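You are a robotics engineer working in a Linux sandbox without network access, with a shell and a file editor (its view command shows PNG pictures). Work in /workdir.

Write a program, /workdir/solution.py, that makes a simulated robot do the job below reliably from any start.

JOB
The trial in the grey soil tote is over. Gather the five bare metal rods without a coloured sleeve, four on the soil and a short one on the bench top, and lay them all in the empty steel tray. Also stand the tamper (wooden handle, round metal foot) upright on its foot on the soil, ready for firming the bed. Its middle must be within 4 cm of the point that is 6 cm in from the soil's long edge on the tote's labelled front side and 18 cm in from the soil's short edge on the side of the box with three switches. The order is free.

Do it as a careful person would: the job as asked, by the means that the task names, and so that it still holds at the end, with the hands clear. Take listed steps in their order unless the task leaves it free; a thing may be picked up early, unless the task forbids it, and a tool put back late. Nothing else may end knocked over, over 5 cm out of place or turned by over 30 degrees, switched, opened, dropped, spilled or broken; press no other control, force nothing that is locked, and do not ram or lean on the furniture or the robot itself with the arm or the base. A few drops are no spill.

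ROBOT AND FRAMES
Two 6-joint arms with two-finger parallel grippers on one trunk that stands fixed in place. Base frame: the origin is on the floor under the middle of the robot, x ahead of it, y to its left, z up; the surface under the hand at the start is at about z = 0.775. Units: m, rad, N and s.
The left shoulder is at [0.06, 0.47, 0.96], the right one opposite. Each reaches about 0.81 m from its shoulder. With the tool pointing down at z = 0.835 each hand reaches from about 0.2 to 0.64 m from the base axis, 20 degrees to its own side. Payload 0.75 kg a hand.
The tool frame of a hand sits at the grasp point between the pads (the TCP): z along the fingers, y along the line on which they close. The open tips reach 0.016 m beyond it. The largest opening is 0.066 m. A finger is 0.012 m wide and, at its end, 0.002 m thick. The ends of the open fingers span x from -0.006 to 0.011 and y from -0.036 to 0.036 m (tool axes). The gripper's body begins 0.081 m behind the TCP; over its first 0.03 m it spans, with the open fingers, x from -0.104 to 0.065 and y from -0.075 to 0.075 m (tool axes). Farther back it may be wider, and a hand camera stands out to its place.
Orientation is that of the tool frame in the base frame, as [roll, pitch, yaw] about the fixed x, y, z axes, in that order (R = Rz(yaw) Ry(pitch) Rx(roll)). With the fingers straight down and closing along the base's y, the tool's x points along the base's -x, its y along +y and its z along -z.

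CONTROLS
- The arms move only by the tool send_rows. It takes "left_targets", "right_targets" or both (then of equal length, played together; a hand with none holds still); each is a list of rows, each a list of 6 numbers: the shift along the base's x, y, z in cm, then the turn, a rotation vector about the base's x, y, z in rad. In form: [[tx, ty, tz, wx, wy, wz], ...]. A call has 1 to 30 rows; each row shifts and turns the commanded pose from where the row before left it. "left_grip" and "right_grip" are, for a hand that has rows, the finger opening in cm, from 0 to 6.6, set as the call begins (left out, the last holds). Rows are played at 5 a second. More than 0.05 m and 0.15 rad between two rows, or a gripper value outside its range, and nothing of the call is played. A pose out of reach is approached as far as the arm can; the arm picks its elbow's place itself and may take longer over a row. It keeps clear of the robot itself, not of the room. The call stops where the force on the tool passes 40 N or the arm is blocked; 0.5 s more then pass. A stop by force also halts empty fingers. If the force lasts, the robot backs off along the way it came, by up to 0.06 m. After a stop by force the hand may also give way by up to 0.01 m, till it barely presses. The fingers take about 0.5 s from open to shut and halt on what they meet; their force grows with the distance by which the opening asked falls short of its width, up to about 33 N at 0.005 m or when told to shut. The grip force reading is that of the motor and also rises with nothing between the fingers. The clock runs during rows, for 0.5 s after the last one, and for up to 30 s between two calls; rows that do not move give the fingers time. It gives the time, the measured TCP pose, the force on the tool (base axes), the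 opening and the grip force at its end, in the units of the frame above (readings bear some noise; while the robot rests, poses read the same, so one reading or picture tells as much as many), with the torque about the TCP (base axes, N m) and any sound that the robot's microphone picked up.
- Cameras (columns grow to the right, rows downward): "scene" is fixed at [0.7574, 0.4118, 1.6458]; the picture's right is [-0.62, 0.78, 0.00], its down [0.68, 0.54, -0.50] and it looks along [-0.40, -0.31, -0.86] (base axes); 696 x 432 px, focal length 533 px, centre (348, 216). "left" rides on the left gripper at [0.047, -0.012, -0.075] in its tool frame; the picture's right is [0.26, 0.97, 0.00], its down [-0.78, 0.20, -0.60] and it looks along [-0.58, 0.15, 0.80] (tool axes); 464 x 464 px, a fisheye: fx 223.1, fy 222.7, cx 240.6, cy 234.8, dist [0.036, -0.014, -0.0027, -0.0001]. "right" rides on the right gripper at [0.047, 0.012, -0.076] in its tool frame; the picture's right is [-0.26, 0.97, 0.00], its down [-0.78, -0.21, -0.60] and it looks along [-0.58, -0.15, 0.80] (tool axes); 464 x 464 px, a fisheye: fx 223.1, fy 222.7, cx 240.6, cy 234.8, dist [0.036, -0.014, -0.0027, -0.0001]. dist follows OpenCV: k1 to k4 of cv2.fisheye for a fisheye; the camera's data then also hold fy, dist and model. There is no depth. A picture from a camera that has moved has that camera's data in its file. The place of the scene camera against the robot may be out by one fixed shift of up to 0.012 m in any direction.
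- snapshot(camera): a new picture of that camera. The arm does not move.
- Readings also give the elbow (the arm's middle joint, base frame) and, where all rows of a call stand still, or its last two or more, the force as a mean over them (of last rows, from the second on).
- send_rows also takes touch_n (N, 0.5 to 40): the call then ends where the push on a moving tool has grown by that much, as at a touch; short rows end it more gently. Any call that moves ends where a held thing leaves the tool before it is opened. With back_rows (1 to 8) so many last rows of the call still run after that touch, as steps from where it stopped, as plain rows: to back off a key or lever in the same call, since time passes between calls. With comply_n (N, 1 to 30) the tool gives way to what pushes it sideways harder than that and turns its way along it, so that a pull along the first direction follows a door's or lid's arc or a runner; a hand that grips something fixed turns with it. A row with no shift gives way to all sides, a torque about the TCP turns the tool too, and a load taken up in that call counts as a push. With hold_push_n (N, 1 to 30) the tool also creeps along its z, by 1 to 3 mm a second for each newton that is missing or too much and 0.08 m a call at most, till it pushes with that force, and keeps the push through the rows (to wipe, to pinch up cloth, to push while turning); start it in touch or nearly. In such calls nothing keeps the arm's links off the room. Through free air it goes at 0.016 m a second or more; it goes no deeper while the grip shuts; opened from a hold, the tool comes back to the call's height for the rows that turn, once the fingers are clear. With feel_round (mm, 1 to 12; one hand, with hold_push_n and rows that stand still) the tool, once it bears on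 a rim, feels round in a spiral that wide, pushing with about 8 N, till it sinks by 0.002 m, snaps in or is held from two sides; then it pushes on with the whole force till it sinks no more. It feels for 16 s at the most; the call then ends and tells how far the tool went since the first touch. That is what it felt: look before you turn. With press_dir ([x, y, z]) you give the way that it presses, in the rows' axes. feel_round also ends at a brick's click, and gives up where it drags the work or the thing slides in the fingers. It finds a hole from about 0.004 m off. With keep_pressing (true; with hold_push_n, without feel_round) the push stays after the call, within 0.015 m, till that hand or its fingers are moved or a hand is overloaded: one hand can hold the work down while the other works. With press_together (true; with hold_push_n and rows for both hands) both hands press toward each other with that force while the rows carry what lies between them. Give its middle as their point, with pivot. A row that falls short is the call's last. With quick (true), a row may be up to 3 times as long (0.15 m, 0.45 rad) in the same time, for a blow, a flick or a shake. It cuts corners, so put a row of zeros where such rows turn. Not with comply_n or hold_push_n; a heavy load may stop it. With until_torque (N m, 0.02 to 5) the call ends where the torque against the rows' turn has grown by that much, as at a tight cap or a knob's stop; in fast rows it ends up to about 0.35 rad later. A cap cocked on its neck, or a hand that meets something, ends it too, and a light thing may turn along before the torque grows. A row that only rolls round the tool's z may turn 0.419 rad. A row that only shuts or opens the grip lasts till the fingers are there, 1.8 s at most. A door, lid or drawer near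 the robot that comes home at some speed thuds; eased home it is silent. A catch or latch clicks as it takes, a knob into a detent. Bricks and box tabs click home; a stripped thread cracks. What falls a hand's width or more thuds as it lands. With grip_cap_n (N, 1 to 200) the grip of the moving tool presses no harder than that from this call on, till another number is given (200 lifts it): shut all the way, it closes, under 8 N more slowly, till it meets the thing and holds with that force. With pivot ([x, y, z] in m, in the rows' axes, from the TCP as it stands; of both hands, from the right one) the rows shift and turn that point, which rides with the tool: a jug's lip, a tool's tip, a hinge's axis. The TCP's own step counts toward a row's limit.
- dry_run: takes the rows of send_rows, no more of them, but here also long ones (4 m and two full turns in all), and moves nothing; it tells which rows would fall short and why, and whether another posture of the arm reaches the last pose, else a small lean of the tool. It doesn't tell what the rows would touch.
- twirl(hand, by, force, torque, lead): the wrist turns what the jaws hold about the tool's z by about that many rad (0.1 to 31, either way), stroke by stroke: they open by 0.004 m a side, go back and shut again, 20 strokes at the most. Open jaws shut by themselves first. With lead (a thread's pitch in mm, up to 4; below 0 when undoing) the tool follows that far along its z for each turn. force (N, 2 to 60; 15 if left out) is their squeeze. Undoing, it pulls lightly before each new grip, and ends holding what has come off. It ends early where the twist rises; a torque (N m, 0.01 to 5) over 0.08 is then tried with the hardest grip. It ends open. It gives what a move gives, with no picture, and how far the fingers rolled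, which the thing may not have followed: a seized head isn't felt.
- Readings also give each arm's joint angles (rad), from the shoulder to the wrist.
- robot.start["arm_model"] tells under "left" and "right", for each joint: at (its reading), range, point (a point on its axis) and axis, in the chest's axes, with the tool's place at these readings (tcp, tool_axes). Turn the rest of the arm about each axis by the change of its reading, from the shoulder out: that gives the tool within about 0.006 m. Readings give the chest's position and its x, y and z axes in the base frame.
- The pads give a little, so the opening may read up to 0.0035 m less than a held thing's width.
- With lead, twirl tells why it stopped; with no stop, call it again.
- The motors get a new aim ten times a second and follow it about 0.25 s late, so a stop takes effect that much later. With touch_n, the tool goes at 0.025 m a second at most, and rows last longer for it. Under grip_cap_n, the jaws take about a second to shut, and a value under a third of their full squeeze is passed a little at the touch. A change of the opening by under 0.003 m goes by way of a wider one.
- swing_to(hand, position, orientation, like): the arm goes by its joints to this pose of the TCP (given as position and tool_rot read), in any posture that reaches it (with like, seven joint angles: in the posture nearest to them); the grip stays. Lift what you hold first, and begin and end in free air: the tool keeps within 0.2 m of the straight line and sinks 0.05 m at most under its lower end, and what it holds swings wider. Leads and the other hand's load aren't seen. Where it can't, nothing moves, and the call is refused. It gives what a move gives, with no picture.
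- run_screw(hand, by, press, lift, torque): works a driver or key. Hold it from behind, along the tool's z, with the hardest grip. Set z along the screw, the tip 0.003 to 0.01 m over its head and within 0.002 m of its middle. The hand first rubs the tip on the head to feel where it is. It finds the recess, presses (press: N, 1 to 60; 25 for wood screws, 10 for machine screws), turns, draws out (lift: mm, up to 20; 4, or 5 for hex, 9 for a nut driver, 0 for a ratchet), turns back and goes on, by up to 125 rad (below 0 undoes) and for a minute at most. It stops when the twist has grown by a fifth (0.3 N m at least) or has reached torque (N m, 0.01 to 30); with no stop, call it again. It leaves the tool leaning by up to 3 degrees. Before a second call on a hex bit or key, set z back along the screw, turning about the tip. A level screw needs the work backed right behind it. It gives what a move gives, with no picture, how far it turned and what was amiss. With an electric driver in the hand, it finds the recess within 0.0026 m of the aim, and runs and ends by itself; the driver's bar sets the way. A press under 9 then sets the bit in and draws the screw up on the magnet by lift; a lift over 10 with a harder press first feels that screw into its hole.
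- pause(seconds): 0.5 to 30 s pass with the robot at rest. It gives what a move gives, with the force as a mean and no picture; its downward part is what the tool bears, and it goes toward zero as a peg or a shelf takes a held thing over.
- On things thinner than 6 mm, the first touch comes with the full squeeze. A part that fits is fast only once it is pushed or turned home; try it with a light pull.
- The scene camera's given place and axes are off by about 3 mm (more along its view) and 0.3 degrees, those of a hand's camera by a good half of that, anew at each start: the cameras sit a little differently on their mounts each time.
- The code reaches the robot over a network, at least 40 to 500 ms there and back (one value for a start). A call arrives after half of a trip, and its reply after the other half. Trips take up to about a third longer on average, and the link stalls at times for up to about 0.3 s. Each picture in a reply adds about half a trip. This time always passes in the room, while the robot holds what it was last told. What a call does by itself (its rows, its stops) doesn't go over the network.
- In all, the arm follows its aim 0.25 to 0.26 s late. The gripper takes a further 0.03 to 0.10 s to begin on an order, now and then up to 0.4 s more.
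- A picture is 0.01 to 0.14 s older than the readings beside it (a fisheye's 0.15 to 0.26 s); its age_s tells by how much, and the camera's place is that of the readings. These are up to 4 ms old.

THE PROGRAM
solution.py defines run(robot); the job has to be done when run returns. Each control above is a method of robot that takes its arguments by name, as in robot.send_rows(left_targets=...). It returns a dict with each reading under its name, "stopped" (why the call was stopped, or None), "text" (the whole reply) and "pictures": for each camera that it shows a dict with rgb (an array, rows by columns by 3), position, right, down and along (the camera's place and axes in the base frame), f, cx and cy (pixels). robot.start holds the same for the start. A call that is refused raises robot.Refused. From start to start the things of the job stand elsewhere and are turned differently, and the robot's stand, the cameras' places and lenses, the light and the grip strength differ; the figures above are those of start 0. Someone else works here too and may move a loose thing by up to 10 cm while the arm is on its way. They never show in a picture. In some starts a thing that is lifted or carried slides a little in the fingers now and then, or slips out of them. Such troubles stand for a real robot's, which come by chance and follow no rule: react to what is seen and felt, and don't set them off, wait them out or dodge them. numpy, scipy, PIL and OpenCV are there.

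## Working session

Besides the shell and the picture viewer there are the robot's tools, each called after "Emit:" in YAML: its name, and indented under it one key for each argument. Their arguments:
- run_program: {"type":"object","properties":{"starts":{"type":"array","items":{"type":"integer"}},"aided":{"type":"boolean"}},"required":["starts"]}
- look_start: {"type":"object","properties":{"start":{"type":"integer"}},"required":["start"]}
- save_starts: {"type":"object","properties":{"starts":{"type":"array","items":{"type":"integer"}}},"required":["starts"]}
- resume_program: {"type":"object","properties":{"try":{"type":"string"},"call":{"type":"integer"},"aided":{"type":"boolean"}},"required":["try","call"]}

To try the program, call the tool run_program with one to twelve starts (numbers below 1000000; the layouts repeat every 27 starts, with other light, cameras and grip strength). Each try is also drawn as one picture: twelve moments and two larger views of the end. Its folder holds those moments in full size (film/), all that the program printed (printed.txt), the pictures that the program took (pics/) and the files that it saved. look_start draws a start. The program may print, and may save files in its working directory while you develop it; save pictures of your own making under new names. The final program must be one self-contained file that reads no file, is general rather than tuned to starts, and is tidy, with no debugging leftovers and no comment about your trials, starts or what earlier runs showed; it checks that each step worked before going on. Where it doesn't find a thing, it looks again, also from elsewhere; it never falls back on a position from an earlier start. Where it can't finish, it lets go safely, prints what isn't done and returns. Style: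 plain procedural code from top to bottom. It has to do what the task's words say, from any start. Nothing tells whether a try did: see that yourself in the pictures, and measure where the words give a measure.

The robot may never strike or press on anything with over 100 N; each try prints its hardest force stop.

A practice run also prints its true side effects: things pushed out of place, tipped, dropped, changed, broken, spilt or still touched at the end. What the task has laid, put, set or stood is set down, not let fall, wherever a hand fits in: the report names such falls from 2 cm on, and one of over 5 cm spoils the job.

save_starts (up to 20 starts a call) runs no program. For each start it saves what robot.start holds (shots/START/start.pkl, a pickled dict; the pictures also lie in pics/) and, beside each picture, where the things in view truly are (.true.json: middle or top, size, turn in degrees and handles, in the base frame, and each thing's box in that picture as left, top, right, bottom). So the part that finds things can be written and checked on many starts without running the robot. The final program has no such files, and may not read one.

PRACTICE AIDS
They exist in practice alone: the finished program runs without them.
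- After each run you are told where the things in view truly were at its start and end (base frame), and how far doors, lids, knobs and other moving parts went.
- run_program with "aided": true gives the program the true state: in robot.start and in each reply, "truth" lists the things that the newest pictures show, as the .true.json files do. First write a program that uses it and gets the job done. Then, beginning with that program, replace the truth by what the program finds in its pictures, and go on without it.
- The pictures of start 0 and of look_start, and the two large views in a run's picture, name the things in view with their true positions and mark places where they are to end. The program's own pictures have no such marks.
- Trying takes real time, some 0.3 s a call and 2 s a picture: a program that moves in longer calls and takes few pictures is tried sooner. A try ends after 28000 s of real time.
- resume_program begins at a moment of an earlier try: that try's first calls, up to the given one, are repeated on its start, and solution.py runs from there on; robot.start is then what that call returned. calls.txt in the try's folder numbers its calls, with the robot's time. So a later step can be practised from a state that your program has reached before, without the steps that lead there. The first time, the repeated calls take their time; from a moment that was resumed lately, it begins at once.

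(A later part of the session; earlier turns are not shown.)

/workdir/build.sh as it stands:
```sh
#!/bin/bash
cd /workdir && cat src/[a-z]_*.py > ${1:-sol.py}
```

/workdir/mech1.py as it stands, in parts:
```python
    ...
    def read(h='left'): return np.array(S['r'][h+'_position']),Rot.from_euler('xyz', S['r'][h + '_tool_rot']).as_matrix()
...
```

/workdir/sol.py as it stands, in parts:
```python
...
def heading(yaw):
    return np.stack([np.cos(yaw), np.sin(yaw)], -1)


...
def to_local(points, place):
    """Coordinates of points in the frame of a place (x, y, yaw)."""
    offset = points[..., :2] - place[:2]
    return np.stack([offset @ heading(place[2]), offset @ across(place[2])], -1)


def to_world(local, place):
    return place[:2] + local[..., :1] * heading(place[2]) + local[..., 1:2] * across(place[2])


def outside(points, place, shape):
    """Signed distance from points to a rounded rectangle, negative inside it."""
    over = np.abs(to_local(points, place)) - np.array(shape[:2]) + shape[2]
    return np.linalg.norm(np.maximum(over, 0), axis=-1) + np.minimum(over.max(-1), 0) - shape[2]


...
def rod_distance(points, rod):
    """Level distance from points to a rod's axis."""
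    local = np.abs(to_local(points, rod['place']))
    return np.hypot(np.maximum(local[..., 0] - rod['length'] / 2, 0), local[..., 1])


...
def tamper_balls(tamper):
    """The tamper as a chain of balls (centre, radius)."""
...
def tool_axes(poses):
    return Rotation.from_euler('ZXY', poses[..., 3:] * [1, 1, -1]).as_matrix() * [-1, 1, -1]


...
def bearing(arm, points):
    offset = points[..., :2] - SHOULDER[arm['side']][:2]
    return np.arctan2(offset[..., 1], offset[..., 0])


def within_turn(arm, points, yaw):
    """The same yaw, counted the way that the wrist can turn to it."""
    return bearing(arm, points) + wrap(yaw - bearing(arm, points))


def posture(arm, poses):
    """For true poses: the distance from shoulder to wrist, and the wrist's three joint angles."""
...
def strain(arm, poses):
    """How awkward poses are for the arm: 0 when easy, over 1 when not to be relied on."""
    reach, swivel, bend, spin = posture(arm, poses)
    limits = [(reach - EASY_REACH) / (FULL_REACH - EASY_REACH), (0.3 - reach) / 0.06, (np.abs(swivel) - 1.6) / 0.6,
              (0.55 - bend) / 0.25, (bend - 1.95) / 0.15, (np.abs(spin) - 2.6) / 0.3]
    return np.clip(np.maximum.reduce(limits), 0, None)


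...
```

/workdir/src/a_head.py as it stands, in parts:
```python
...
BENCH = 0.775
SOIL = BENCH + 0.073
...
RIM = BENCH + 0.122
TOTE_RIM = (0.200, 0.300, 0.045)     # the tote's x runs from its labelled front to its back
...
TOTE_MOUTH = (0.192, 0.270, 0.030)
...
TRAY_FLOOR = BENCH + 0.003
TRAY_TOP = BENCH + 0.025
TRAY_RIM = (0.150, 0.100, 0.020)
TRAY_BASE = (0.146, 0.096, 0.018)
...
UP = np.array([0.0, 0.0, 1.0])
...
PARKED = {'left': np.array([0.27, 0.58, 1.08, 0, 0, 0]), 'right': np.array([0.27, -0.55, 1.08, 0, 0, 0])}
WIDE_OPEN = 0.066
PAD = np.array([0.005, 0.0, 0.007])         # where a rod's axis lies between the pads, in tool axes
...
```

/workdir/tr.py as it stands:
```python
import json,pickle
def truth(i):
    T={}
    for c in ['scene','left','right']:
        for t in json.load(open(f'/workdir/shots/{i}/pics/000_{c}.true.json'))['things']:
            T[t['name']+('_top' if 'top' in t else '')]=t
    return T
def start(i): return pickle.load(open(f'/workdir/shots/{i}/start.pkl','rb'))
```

View /workdir/v/a.png

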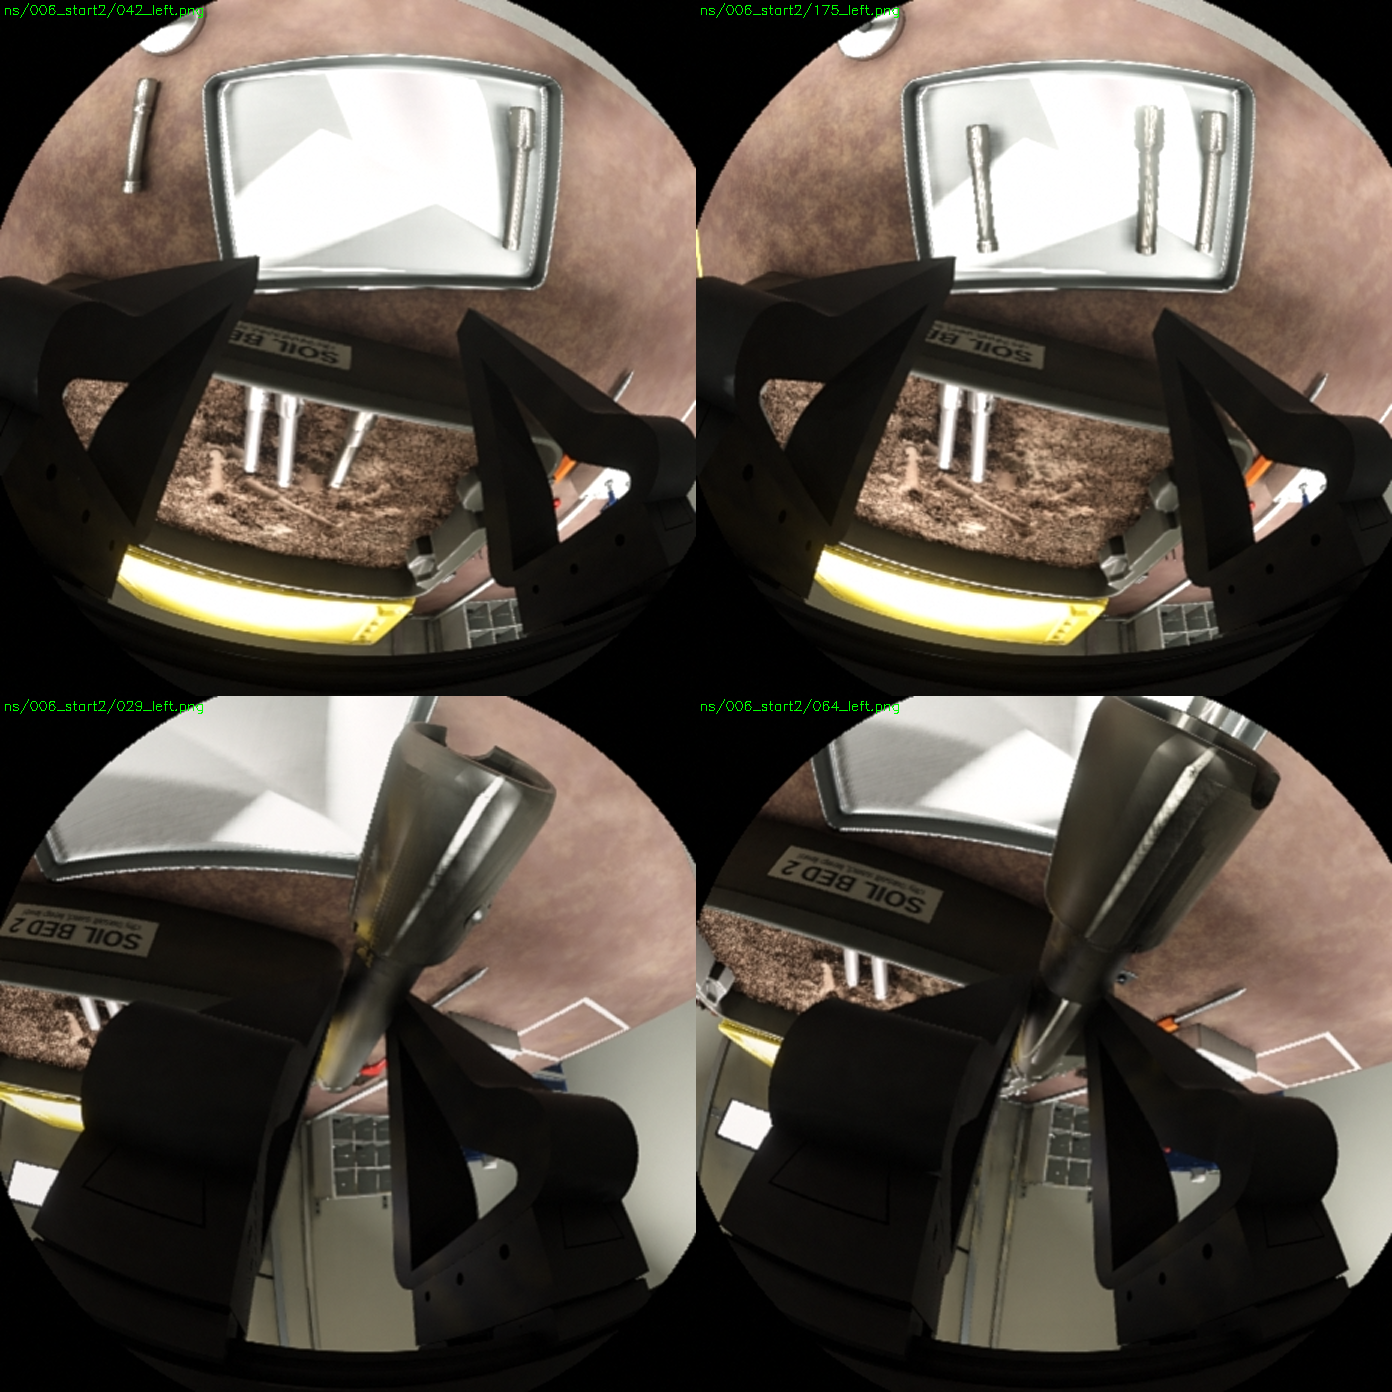

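```bash
cd /workdir && cat > src/g_plan.py <<'EOF'


# ---------------------------------------------------------------- choosing poses

def wires(corners, ends):
    """Points on the edges of a prism in tool axes: corners (x, z), and for each corner its two ends in y."""
    faces = [np.c_[np.array(corners)[:, 0], np.broadcast_to(y, len(corners)), np.array(corners)[:, 1]] for y in ends]
    pairs = [pair for face in faces for pair in zip(face, np.roll(face, 1, axis=0))] + list(zip(*faces))
    return np.vstack([np.linspace(a, b, 1 + int(np.linalg.norm(b - a) / 0.008), endpoint=False) for a, b in pairs])


def finger_points(gap):
    thickness = np.interp(np.array(FINGER)[:, 1], [-0.064, 0.016], [0.038, 0.003])
    return np.vstack([wires(FINGER, (side * gap / 2, side * (gap / 2 + thickness))) for side in (-1, 1)])


def body_points():
    return np.vstack([wires(corners, (-half, half)) for corners, half in HAND_PARTS])


def placed(poses, points):
    return poses[:, None, :3] + points @ np.swapaxes(tool_axes(poses), 1, 2)


def beside_or_over(level, height):
    """Distance from a column, given the level distance from its side and the height over its top."""
    return np.hypot(np.maximum(level, 0), np.maximum(height, 0)) + np.minimum(np.maximum(level, height), 0)


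def room_at(points, world):
    """Least distance of each set of points from the tote's walls, the tray's rim and the tamper."""
    z = points[..., 2]
    wall = np.maximum(outside(points, world['tote'], TOTE_RIM), -outside(points, world['tote'], TOTE_MOUTH))
    rim = np.abs(outside(points, world['tray'], TRAY_RIM) + 0.003) - 0.003
    room = np.minimum(beside_or_over(wall, z - RIM), beside_or_over(rim, z - TRAY_TOP))
    if world['tamper'] is not None:
        for centre, radius in tamper_balls(world['tamper'])[::2]:
            level = np.linalg.norm(points[..., :2] - centre[:2], axis=-1)
            room = np.minimum(room, beside_or_over(level - radius, z - centre[2] - radius - 0.008))
    return room.min(-1)


def ground_under(points, world):
    in_tote = outside(points, world['tote'], TOTE_MOUTH) < 0
    return np.where(in_tote, SOIL, np.where(outside(points, world['tray'], TRAY_RIM) < 0, TRAY_FLOOR, BENCH))


def crowding(poses, world, gap):
    """How tight the room is for the hand at these poses: 0 when free, over 1 when it may touch something."""
    body, fingers = placed(poses, body_points()), placed(poses, finger_points(gap))
    body_room = np.minimum(room_at(body, world), (body[..., 2] - ground_under(body, world)).min(-1) - 0.006)
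    return np.clip(np.maximum((0.02 - body_room) / 0.016, 1 - room_at(fingers, world) / 0.012), 0, None)


def grid(*axes):
    return [values.ravel() for values in np.meshgrid(*axes, indexing='ij')]


def penalty(level):
    """Cost of a strain or a crowding: slight while well under 1, forbidding beyond."""
    return np.clip(level, 0, None) ** 2 + FORBIDDEN * (level > 1)


def cheapest(poses, costs, world, gap):
    """The best of the poses and its cost.  Their crowding is worked out for the promising ones only."""
    order = np.argsort(costs)
    best, best_cost = order[0], np.inf
    for first in range(0, len(order), 200):
        chosen = order[first:first + 200]
        if costs[chosen[0]] >= min(best_cost, FORBIDDEN):
            break
        totals = costs[chosen] + penalty(crowding(poses[chosen], world, gap))
        if totals.min() < best_cost:
            best, best_cost = chosen[np.argmin(totals)], totals.min()
    return poses[best], best_cost


def above(poses, height):
    return poses + [0, 0, height, 0, 0, 0]


def reach_cost(arm, poses, lift):
    return penalty(np.maximum(strain(arm, poses), strain(arm, above(poses, lift))))


def raised(arm, pose, z, may_lean):
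    """The pose above this one at height z, leaning as much more as the arm needs to get there."""
    roll, pitch = grid(np.linspace(-0.45, 0.45, 19) * may_lean, np.linspace(-0.3, 0.3, 13) * may_lean)
    poses = np.r_[pose[:2], z, pose[3:]] + np.c_[np.zeros((len(roll), 4)), roll, pitch]
    return poses[np.argmin(strain(arm, poses) ** 2 + roll ** 2 + 2 * pitch ** 2)]


def poses_at_rod(arm, spots, ground, yaw, roll, pitch):
    """Poses with the pads round a rod's axis at these spots and the lowest fingertip on the ground."""
    poses = np.c_[spots, np.zeros(len(spots)), within_turn(arm, spots, yaw), roll, pitch]
    poses[:, :2] -= (tool_axes(poses) @ PAD)[:, :2]
    tips = np.array([[x, y, z] for x, z in FINGER if z > 0 for y in (-0.012, 0.012)])
    poses[:, 2] = ground - placed(poses, tips)[..., 2].min(-1)
    return poses


def plan_rod_grasp(arm, world, rod):
    """The pose in which to grip a rod, near its middle and clear of its head, and the cost of that pose."""
    flip, shift, roll, lean = grid([0, 1], np.linspace(-0.012, 0.036, 13), np.linspace(-0.45, 0.45, 11),
                                   np.linspace(-0.9, 0.9, 37))
    spots = rod['place'][:2] + shift[:, None] * heading(rod['place'][2])
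    poses = poses_at_rod(arm, spots, rod['ground'], rod['place'][2] + np.pi * flip, roll, np.where(flip, -lean, lean))
    clear_of_head = 0.06 - rod['length'] / 2 + 0.016 * np.tan(np.clip(lean, 0, None))
    costs = (reach_cost(arm, poses, 0.06) + lean ** 2 + 5 * roll ** 2 + (shift / 0.03) ** 2
             + (np.maximum(clear_of_head - shift, 0) / 0.008) ** 2 + 0.03 * (poses[:, 3] - bearing(arm, spots)) ** 2)
    return cheapest(poses, costs, world, ROD_OPENING)


def lay_costs(arm, held, middles, ground, yaw):
    """Poses that lay the held rod with its middle at one of these spots, their costs and which spot each is for."""
    spot, roll, ease = grid(np.arange(len(middles)), np.linspace(-0.3, 0.3, 5), [0, 0.1, 0.2, 0.3])
    poses = poses_at_rod(arm, middles[spot] + held['shift'] * heading(yaw[spot]), ground, yaw[spot], roll,
                         held['pitch'] - np.sign(held['pitch']) * ease)
    costs = (reach_cost(arm, poses, 0.1) + 2 * roll ** 2 + 8 * ease ** 2
             + 0.03 * (poses[:, 3] - bearing(arm, poses)) ** 2)
    return poses, costs, spot


def rod_lines(middles, yaw, length):
    return middles[:, None] + np.linspace(-0.5, 0.5, 9)[:, None] * length * heading(yaw)[:, None]


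def spacing(lines, rods):
    return np.min([rod_distance(lines, rod).min(-1) for rod in rods] + [np.ones(len(lines))], axis=0)


def plan_lay(arm, world, held):
    """The pose in which to lay the held rod into the tray, beside the others, and the cost of that pose."""
    tray = world['tray']
    quarter, along, aside = grid(range(4), np.linspace(-0.115, 0.115, 47), np.linspace(-0.06, 0.06, 9))
    middles, yaw = to_world(np.c_[along, aside], tray), tray[2] + quarter * np.pi / 2
    lines = rod_lines(middles, yaw, held['length'])
    fill = np.sign(heading(tray[2]) @ [0.5, -1])
    fit = (penalty((0.026 + outside(lines, tray, TRAY_BASE).max(-1)) / 0.018)
           + 3 * np.clip((0.05 - spacing(lines, world['in_tray'])) / 0.026, 0, 1.4) ** 2
           + 1.5 * (quarter % 2 == 0) + 4 * (0.115 + fill * along) + (aside / 0.03) ** 2 * (quarter % 2))
    usable = fit < FORBIDDEN
    poses, costs, spot = lay_costs(arm, held, middles[usable], TRAY_FLOOR, yaw[usable])
    return cheapest(poses, costs + fit[usable][spot], world, ROD_OPENING)


def tamper_poses(arm, foot, turn, pitch):
    """Poses with the pads round the handle of a tamper that stands with its foot here."""
    poses = np.c_[np.tile(foot + HANDLE_GRIP * UP, (len(turn), 1)), bearing(arm, foot) + turn, 0 * turn, pitch]
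    poses[:, :3] -= tool_axes(poses) @ HANDLE_PAD
    return poses


def plan_tamper_grasp(arm, world, goal):
    """The pose in which to grip the tamper so that it can also be stood at the goal, and the cost of that pose."""
    turn, pitch = grid(np.linspace(-0.9, 0.9, 13), np.linspace(0.2, 1.2, 21))
    poses = tamper_poses(arm, world['tamper']['foot'], turn, pitch)
    costs = (reach_cost(arm, poses, 0.07) + reach_cost(arm, tamper_poses(arm, goal, 0 * turn, pitch), 0.1)
             + turn ** 2 + 0.5 * pitch ** 2)
    return cheapest(poses, costs, dict(world, tamper=None), WIDE_OPEN)


def plan_standing(arm, world, goal, pitch):
    """The pose in which to stand the held tamper at the goal, and the cost of that pose."""
    turn = np.linspace(-0.9, 0.9, 19)
    poses = tamper_poses(arm, goal, turn, np.full(len(turn), pitch))
    return cheapest(poses, reach_cost(arm, poses, 0.1) + turn ** 2, world, WIDE_OPEN)


def plan_way(arm, world, goal, may_lean):
    """The two corners of the lowest way to a pose on which the hand and its load pass well over everything."""
    points = np.vstack([body_points()[::3], finger_points(WIDE_OPEN)[::3]]
                       + [centre + radius * np.vstack([np.eye(3), -np.eye(3)]) for centre, radius in arm['load']])
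    for z in np.arange(min(arm['pose'][2], goal[2]), 1.1, 0.015):
        corners = [raised(arm, pose, max(z, pose[2]), may_lean) for pose in (arm['pose'], goal)]
        way = placed(np.linspace(*corners, 24), points)
        if min(room_at(way, world).min(), (way[..., 2] - ground_under(way, world)).min() - 0.025) > HEADROOM:
            break
    return corners


def view_pose(arm, spot, z):
    """A pose from which the hand's camera looks down on a spot, as nearly above it as the arm gets with ease."""
    yaw = bearing(arm, spot)
    poses = np.array([np.r_[spot[:2] + ahead * heading(yaw), z, yaw, 0, -0.1] for ahead in np.linspace(0.04, -0.4, 45)])
    return poses[np.argmin(strain(arm, poses))]
EOF
python3 - <<'EOF'
import re
p='/workdir/src/a_head.py'
s=open(p).read()
s=s[:s.index('WIDE_OPEN =')]+'''WIDE_OPEN, ROD_OPENING = 0.066, 0.029
PAD = np.array([0.005, 0.0, 0.007])         # where a rod's axis lies between the pads, in tool axes
HANDLE_PAD = np.array([0.003, 0.0, -0.004])  # and where the tamper's handle does
HANDLE_GRIP = 0.100                         # the height at which the handle is gripped
HEADROOM = 0.04
FORBIDDEN = 20                              # the cost of a pose that must not be used

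# The hand's outlines (x, z) in tool axes: a finger, then the body's parts, each with its half width in y.
FINGER = ((-0.004, 0.016), (0.011, 0.016), (0.028, -0.045), (0.02, -0.081), (-0.02, -0.081), (-0.026, -0.045))
HAND_PARTS = ((((0.055, -0.069), (0.065, -0.083), (0.049, -0.095), (0.039, -0.081)), 0.024),
              (((-0.022, -0.081), (0.022, -0.081), (0.022, -0.111), (-0.022, -0.111)), 0.075),
              (((-0.06, -0.103), (-0.1, -0.086), (-0.11, -0.11), (-0.07, -0.13), (-0.02, -0.125)), 0.024),
              (((-0.028, -0.111), (0.028, -0.111), (0.035, -0.23), (-0.035, -0.23)), 0.04))
'''
open(p,'w').write(s)
EOF
cat > t_plan.py <<'EOF'
import importlib,sys,time
import numpy as np
from tr import *
exec(open('sol.py').read())
np.set_printoptions(suppress=True,linewidth=200,precision=3)
for i in map(int,sys.argv[1:]):
    T=truth(i)
    b=np.array(T['bottom metal rod']['centre'])
    tote=np.array([b[0]+0.114,b[1]-0.013,0])
    arm=dict(side='left',offset=np.zeros(3),twist=np.eye(3),load=[])
    world=dict(tote=tote,tray=np.r_[T['steel tray']['centre'][:2],np.radians(T['steel tray']['yaw'])],tamper=dict(foot=np.r_[T['soil tamper']['centre'][:2],BENCH],axis=UP),in_tray=[])
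    print('start',i)
    for n,L in (('top',.128),('thick',.129),('long',.146),('bottom',.136),('tamper',0),('short',.112)):
        t0=time.time()
        if n=='tamper':
            goal=np.r_[tote[:2]+[-.135,.115],SOIL]
            g,c=plan_tamper_grasp(arm,world,goal); world['tamper']=None
            s,c2=plan_standing(arm,world,goal,g[5]); world['tamper']=dict(foot=goal,axis=UP)
            print('  tamper',g,'%.2f L%.3f'%(c,posture(arm,g)[0]),'|',s,'%.2f L%.3f'%(c2,posture(arm,s)[0])); continue
        t=T[n+' metal rod']
        rod=dict(place=np.r_[t['centre'][:2],np.radians(t['yaw']+90)],length=L,ground=SOIL if n!='short' else BENCH)
        g,c=plan_rod_grasp(arm,world,rod)
        held=dict(length=L,pitch=g[5],shift=(g[:2]+(tool_axes(g)@PAD)[:2]-rod['place'][:2])@heading(g[3]))
        l,c2=plan_lay(arm,world,held)
        m=l[:2]+(tool_axes(l)@PAD)[:2]-held['shift']*heading(l[3])
        world['in_tray'].append(dict(place=np.r_[m,l[3]],length=L))
        print('  %-6s'%n,g,'%.2f L%.3f spin%.2f cr%.2f'%(c,posture(arm,g)[0],posture(arm,g)[3],crowding(g[None],world,.029)[0]),'|',l[3:],to_local(m,world['tray']),'%.2f ease %.1f cr%.2f st%.2f'%(c2,abs(g[5])-abs(l[5]),crowding(l[None],world,.029)[0],strain(arm,l)),'%.1fs'%(time.time()-t0))
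EOF
./build.sh && python3 t_plan.py 0 1 2 3 4 11 13 23 24
```

```text
start 0
  top    [ 0.625  0.256  0.867  0.052 -0.     0.3  ] 0.12 L0.559 spin-0.51 cr0.04 | [0.349 0.    0.3  ] [-0.1  0. ] 0.09 ease 0.0 cr0.00 st0.00 0.6s
  thick  [ 0.627  0.202  0.868 -0.035 -0.09   0.35 ] 0.39 L0.566 spin-0.47 cr0.30 | [0.349 0.    0.35 ] [-0.05  0.  ] 0.30 ease 0.0 cr0.00 st0.00 0.6s
  long   [ 0.622  0.14   0.865 -3.072  0.09  -0.55 ] 0.57 L0.564 spin2.26 cr0.01 | [ 0.349  0.    -0.55 ] [0. 0.] 0.53 ease 0.0 cr0.00 st0.00 0.6s
  bottom [ 0.622  0.108  0.864 -3.159  0.09  -0.6  ] 0.78 L0.571 spin2.29 cr0.07 | [ 0.349  0.    -0.6  ] [ 0.05 -0.  ] 0.73 ease 0.0 cr0.18 st0.00 0.6s
  tamper [ 0.268 -0.121  0.873 -1.233 -0.     0.55 ] 0.15 L0.529 | [ 0.609  0.208  0.946 -0.445  0.     0.55 ] 0.00 L0.528
  short  [ 0.404 -0.066  0.796 -0.    -0.18   0.35 ] 0.53 L0.573 spin-1.22 cr0.00 | [0.349 0.    0.35 ] [ 0.1 -0. ] 0.91 ease 0.0 cr0.00 st0.00 0.6s
start 1
  top    [ 0.625  0.305  0.866  0.052 -0.     0.25 ] 0.07 L0.551 spin-0.40 cr0.00 | [-1.379 -0.15   0.25 ] [0.105 0.   ] 0.14 ease 0.0 cr0.00 st0.21 0.6s
  thick  [ 0.628  0.251  0.867 -0.035 -0.     0.3  ] 0.13 L0.562 spin-0.41 cr0.00 | [-1.379 -0.15   0.3  ] [0.055 0.   ] 0.30 ease 0.0 cr0.00 st0.00 0.6s
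  long   [ 0.62   0.19   0.865 -3.072  0.09  -0.4  ] 0.42 L0.558 spin2.47 cr0.00 | [-1.379  0.    -0.4  ] [0.005 0.   ] 0.48 ease 0.0 cr0.00 st0.00 0.5s
  bottom [ 0.618  0.158  0.865 -3.159  0.09  -0.45 ] 0.48 L0.563 spin2.49 cr0.00 | [-1.379  0.    -0.45 ] [-0.045  0.   ] 0.66 ease 0.0 cr0.00 st0.00 0.6s
  tamper [ 0.365 -0.104  0.873 -1.082 -0.     0.55 ] 0.15 L0.552 | [ 0.609  0.257  0.946 -0.369  0.     0.55 ] 0.00 L0.509
  short  [ 0.406 -0.016  0.793  0.    -0.09   0.15 ] 0.17 L0.566 spin-1.02 cr0.00 | [-1.379  0.15   0.15 ] [-0.095 -0.   ] 0.91 ease 0.0 cr0.00 st0.00 0.5s
start 2
  top    [ 0.668  0.305  0.865 -3.089 -0.09  -0.5  ] 0.60 L0.552 spin2.60 cr0.00 | [ 0.279  0.    -0.5  ] [0.1 0. ] 0.08 ease 0.0 cr0.09 st0.00 0.6s
  thick  [ 0.671  0.251  0.864 -3.176 -0.    -0.5  ] 0.67 L0.564 spin2.68 cr0.00 | [-2.862  0.    -0.5  ] [0.05 0.  ] 0.43 ease 0.0 cr0.00 st0.09 0.5s
  long   [ 0.672  0.189  0.863 -3.072 -0.    -0.65 ] 0.87 L0.573 spin2.31 cr0.16 | [-2.862  0.    -0.65 ] [0. 0.] 0.64 ease 0.0 cr0.00 st0.00 0.5s
  bottom [ 0.672  0.158  0.864 -3.159  0.09  -0.65 ] 1.15 L0.576 spin2.41 cr0.36 | [-2.862  0.    -0.65 ] [-0.05  0.  ] 0.81 ease 0.0 cr0.00 st0.00 0.5s
  tamper [ 0.332 -0.015  0.874 -0.613  0.     0.65 ] 0.42 L0.456 | [ 0.66   0.258  0.947 -0.339  0.     0.65 ] 0.00 L0.535
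  short  [ 0.455 -0.016  0.795 -0.    -0.18   0.25 ] 0.35 L0.569 spin-0.99 cr0.00 | [0.279 0.    0.25 ] [-0.1  0. ] 0.89 ease 0.0 cr0.00 st0.00 0.6s
start 3
  top    [ 0.668  0.304  0.865 -3.089 -0.09  -0.5  ] 0.60 L0.552 spin2.60 cr0.00 | [-1.239  0.    -0.5  ] [-0.1 -0. ] 0.07 ease 0.0 cr0.09 st0.00 0.6s
  thick  [ 0.671  0.251  0.864 -3.176 -0.    -0.5  ] 0.67 L0.564 spin2.68 cr0.00 | [-1.239  0.    -0.5  ] [-0.05 -0.  ] 0.27 ease 0.0 cr0.00 st0.00 0.5s
  long   [ 0.673  0.189  0.863 -3.072 -0.    -0.65 ] 0.89 L0.574 spin2.32 cr0.15 | [-1.239  0.    -0.65 ] [0. 0.] 0.50 ease 0.0 cr0.00 st0.00 0.5s
  bottom [ 0.672  0.157  0.864 -3.159  0.09  -0.65 ] 1.17 L0.577 spin2.41 cr0.36 | [-1.239  0.    -0.65 ] [ 0.05 -0.  ] 0.68 ease 0.0 cr0.00 st0.00 0.5s
  tamper [ 0.334 -0.063  0.874 -0.798  0.     0.65 ] 0.32 L0.491 | [ 0.66   0.257  0.947 -0.341  0.     0.65 ] 0.00 L0.535
  short  [ 0.455 -0.016  0.795 -0.    -0.18   0.25 ] 0.35 L0.569 spin-0.99 cr0.00 | [-1.239  0.     0.25 ] [ 0.1 -0. ] 0.88 ease 0.0 cr0.00 st0.00 0.6s
start 4
  top    [ 0.625  0.255  0.867  0.052 -0.     0.3  ] 0.12 L0.559 spin-0.51 cr0.04 | [-1.396 -0.15   0.3  ] [-0.105  0.   ] 0.09 ease 0.0 cr0.00 st0.00 0.6s
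  thick  [ 0.627  0.202  0.868 -0.035 -0.09   0.35 ] 0.39 L0.566 spin-0.47 cr0.30 | [-1.396 -0.15   0.35 ] [-0.055 -0.   ] 0.29 ease 0.0 cr0.00 st0.00 0.5s
  long   [ 0.622  0.14   0.865 -3.072  0.09  -0.55 ] 0.57 L0.564 spin2.26 cr0.01 | [-1.396  0.    -0.55 ] [-0.005  0.   ] 0.48 ease 0.0 cr0.00 st0.00 0.6s
  bottom [ 0.622  0.107  0.864 -3.159  0.09  -0.6  ] 0.79 L0.571 spin2.29 cr0.07 | [-1.396  0.15  -0.5  ] [0.045 0.   ] 0.78 ease 0.1 cr0.00 st0.00 0.6s
  tamper [ 0.263 -0.108  0.873 -1.234 -0.     0.55 ] 0.15 L0.515 | [ 0.609  0.207  0.946 -0.447  0.     0.55 ] 0.00 L0.528
  short  [ 0.404 -0.066  0.796 -0.    -0.18   0.35 ] 0.53 L0.573 spin-1.22 cr0.00 | [-1.396  0.     0.35 ] [0.095 0.   ] 0.89 ease 0.0 cr0.19 st0.00 0.6s
start 11
  top    [ 0.625  0.255  0.867  0.052 -0.     0.3  ] 0.12 L0.559 spin-0.51 cr0.04 | [-2.95 -0.15  0.3 ] [ 0.105 -0.   ] 0.30 ease 0.0 cr0.00 st0.09 0.4s
  thick  [ 0.627  0.202  0.868 -0.035 -0.09   0.35 ] 0.39 L0.566 spin-0.47 cr0.30 | [-2.95 -0.15  0.35] [ 0.055 -0.   ] 0.47 ease 0.0 cr0.00 st0.00 0.4s
  long   [ 0.622  0.14   0.865 -3.072  0.09  -0.55 ] 0.57 L0.564 spin2.26 cr0.01 | [ 0.192  0.    -0.55 ] [0.005 0.   ] 0.49 ease 0.0 cr0.00 st0.00 0.4s
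  bottom [ 0.622  0.107  0.864 -3.159  0.09  -0.6  ] 0.79 L0.571 spin2.29 cr0.07 | [ 0.192  0.    -0.6  ] [-0.045  0.   ] 0.66 ease 0.0 cr0.00 st0.00 0.4s
  tamper [ 0.392 -0.134  0.874 -1.068 -0.     0.7  ] 0.31 L0.565 | [ 0.609  0.207  0.947 -0.447  0.     0.7  ] 0.00 L0.500
  short  [ 0.404 -0.066  0.796 -0.    -0.18   0.35 ] 0.53 L0.573 spin-1.22 cr0.00 | [0.192 0.    0.35 ] [-0.095  0.   ] 0.87 ease 0.0 cr0.00 st0.00 0.5s
start 13
  top    [ 0.625  0.256  0.867  0.052 -0.     0.3  ] 0.12 L0.559 spin-0.51 cr0.04 | [-2.583  0.     0.3  ] [-0.1 -0. ] 0.20 ease 0.0 cr0.00 st0.00 0.4s
  thick  [ 0.627  0.202  0.868 -0.035 -0.09   0.35 ] 0.39 L0.566 spin-0.47 cr0.30 | [0.559 0.    0.35 ] [-0.045 -0.   ] 0.33 ease 0.0 cr0.00 st0.13 0.4s
  long   [ 0.622  0.14   0.865 -3.072  0.09  -0.55 ] 0.57 L0.564 spin2.26 cr0.01 | [ 0.559  0.    -0.55 ] [ 0.005 -0.   ] 0.54 ease 0.0 cr0.00 st0.00 0.4s
  bottom [ 0.622  0.108  0.864 -3.159  0.09  -0.6  ] 0.78 L0.571 spin2.29 cr0.07 | [-2.583  0.    -0.6  ] [ 0.055 -0.   ] 0.80 ease 0.0 cr0.00 st0.00 0.4s
  tamper [ 0.358  0.014  0.873 -0.991 -0.     0.5  ] 0.16 L0.458 | [ 0.609  0.208  0.946 -0.445  0.     0.5  ] 0.04 L0.537
  short  [ 0.404 -0.066  0.796 -0.    -0.18   0.35 ] 0.53 L0.573 spin-1.22 cr0.00 | [ 0.559 -0.15   0.35 ] [0.105 0.   ] 0.97 ease 0.0 cr0.00 st0.00 0.5s
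start 23
  top    [ 0.625  0.305  0.866  0.052 -0.     0.25 ] 0.07 L0.551 spin-0.40 cr0.00 | [-3.002 -0.15   0.25 ] [-0.105 -0.   ] 0.30 ease 0.0 cr0.00 st0.03 0.5s
  thick  [ 0.628  0.251  0.867 -0.035 -0.     0.3  ] 0.13 L0.562 spin-0.41 cr0.00 | [0.14 0.15 0.3 ] [-0.04 -0.  ] 0.39 ease 0.0 cr0.00 st0.19 0.5s
  long   [ 0.62   0.19   0.865 -3.072  0.09  -0.4  ] 0.42 L0.558 spin2.47 cr0.00 | [ 0.14  0.   -0.4 ] [0.01 0.  ] 0.55 ease 0.0 cr0.00 st0.00 0.5s
  bottom [ 0.618  0.158  0.865 -3.159  0.09  -0.45 ] 0.48 L0.563 spin2.49 cr0.00 | [ 0.14  0.   -0.45] [ 0.06 -0.  ] 0.72 ease 0.0 cr0.00 st0.00 0.5s
  tamper [ 0.396  0.055  0.873 -0.891 -0.     0.45 ] 0.10 L0.457 | [ 0.609  0.257  0.946 -0.369  0.     0.45 ] 0.00 L0.529
  short  [ 0.406 -0.016  0.793  0.    -0.09   0.15 ] 0.17 L0.566 spin-1.02 cr0.00 | [ 0.14 -0.15  0.15] [0.11 0.  ] 1.01 ease 0.0 cr0.19 st0.00 0.5s
start 24
  top    [ 0.668  0.304  0.865 -3.089 -0.09  -0.5  ] 0.60 L0.552 spin2.60 cr0.00 | [-1.361  0.    -0.5  ] [-0.1 -0. ] 0.07 ease 0.0 cr0.09 st0.00 0.5s
  thick  [ 0.671  0.251  0.864 -3.176 -0.    -0.5  ] 0.67 L0.564 spin2.68 cr0.00 | [-1.361  0.    -0.5  ] [-0.05  0.  ] 0.27 ease 0.0 cr0.00 st0.00 0.5s
  long   [ 0.673  0.189  0.863 -3.072 -0.    -0.65 ] 0.89 L0.574 spin2.32 cr0.15 | [-1.361  0.    -0.65 ] [0. 0.] 0.50 ease 0.0 cr0.00 st0.00 0.5s
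  bottom [ 0.672  0.157  0.864 -3.159  0.09  -0.65 ] 1.17 L0.577 spin2.41 cr0.36 | [-1.361  0.15  -0.65 ] [ 0.05 -0.  ] 0.79 ease 0.0 cr0.12 st0.00 0.5s
  tamper [ 0.394 -0.158  0.874 -1.082 -0.     0.8  ] 0.68 L0.571 | [ 0.659  0.256  0.947 -0.541 -0.     0.8  ] 0.08 L0.512
  short  [ 0.455 -0.016  0.795 -0.    -0.18   0.25 ] 0.35 L0.569 spin-0.99 cr0.00 | [-1.361  0.15   0.25 ] [ 0.1 -0. ] 0.92 ease 0.0 cr0.00 st0.00 0.6s
```

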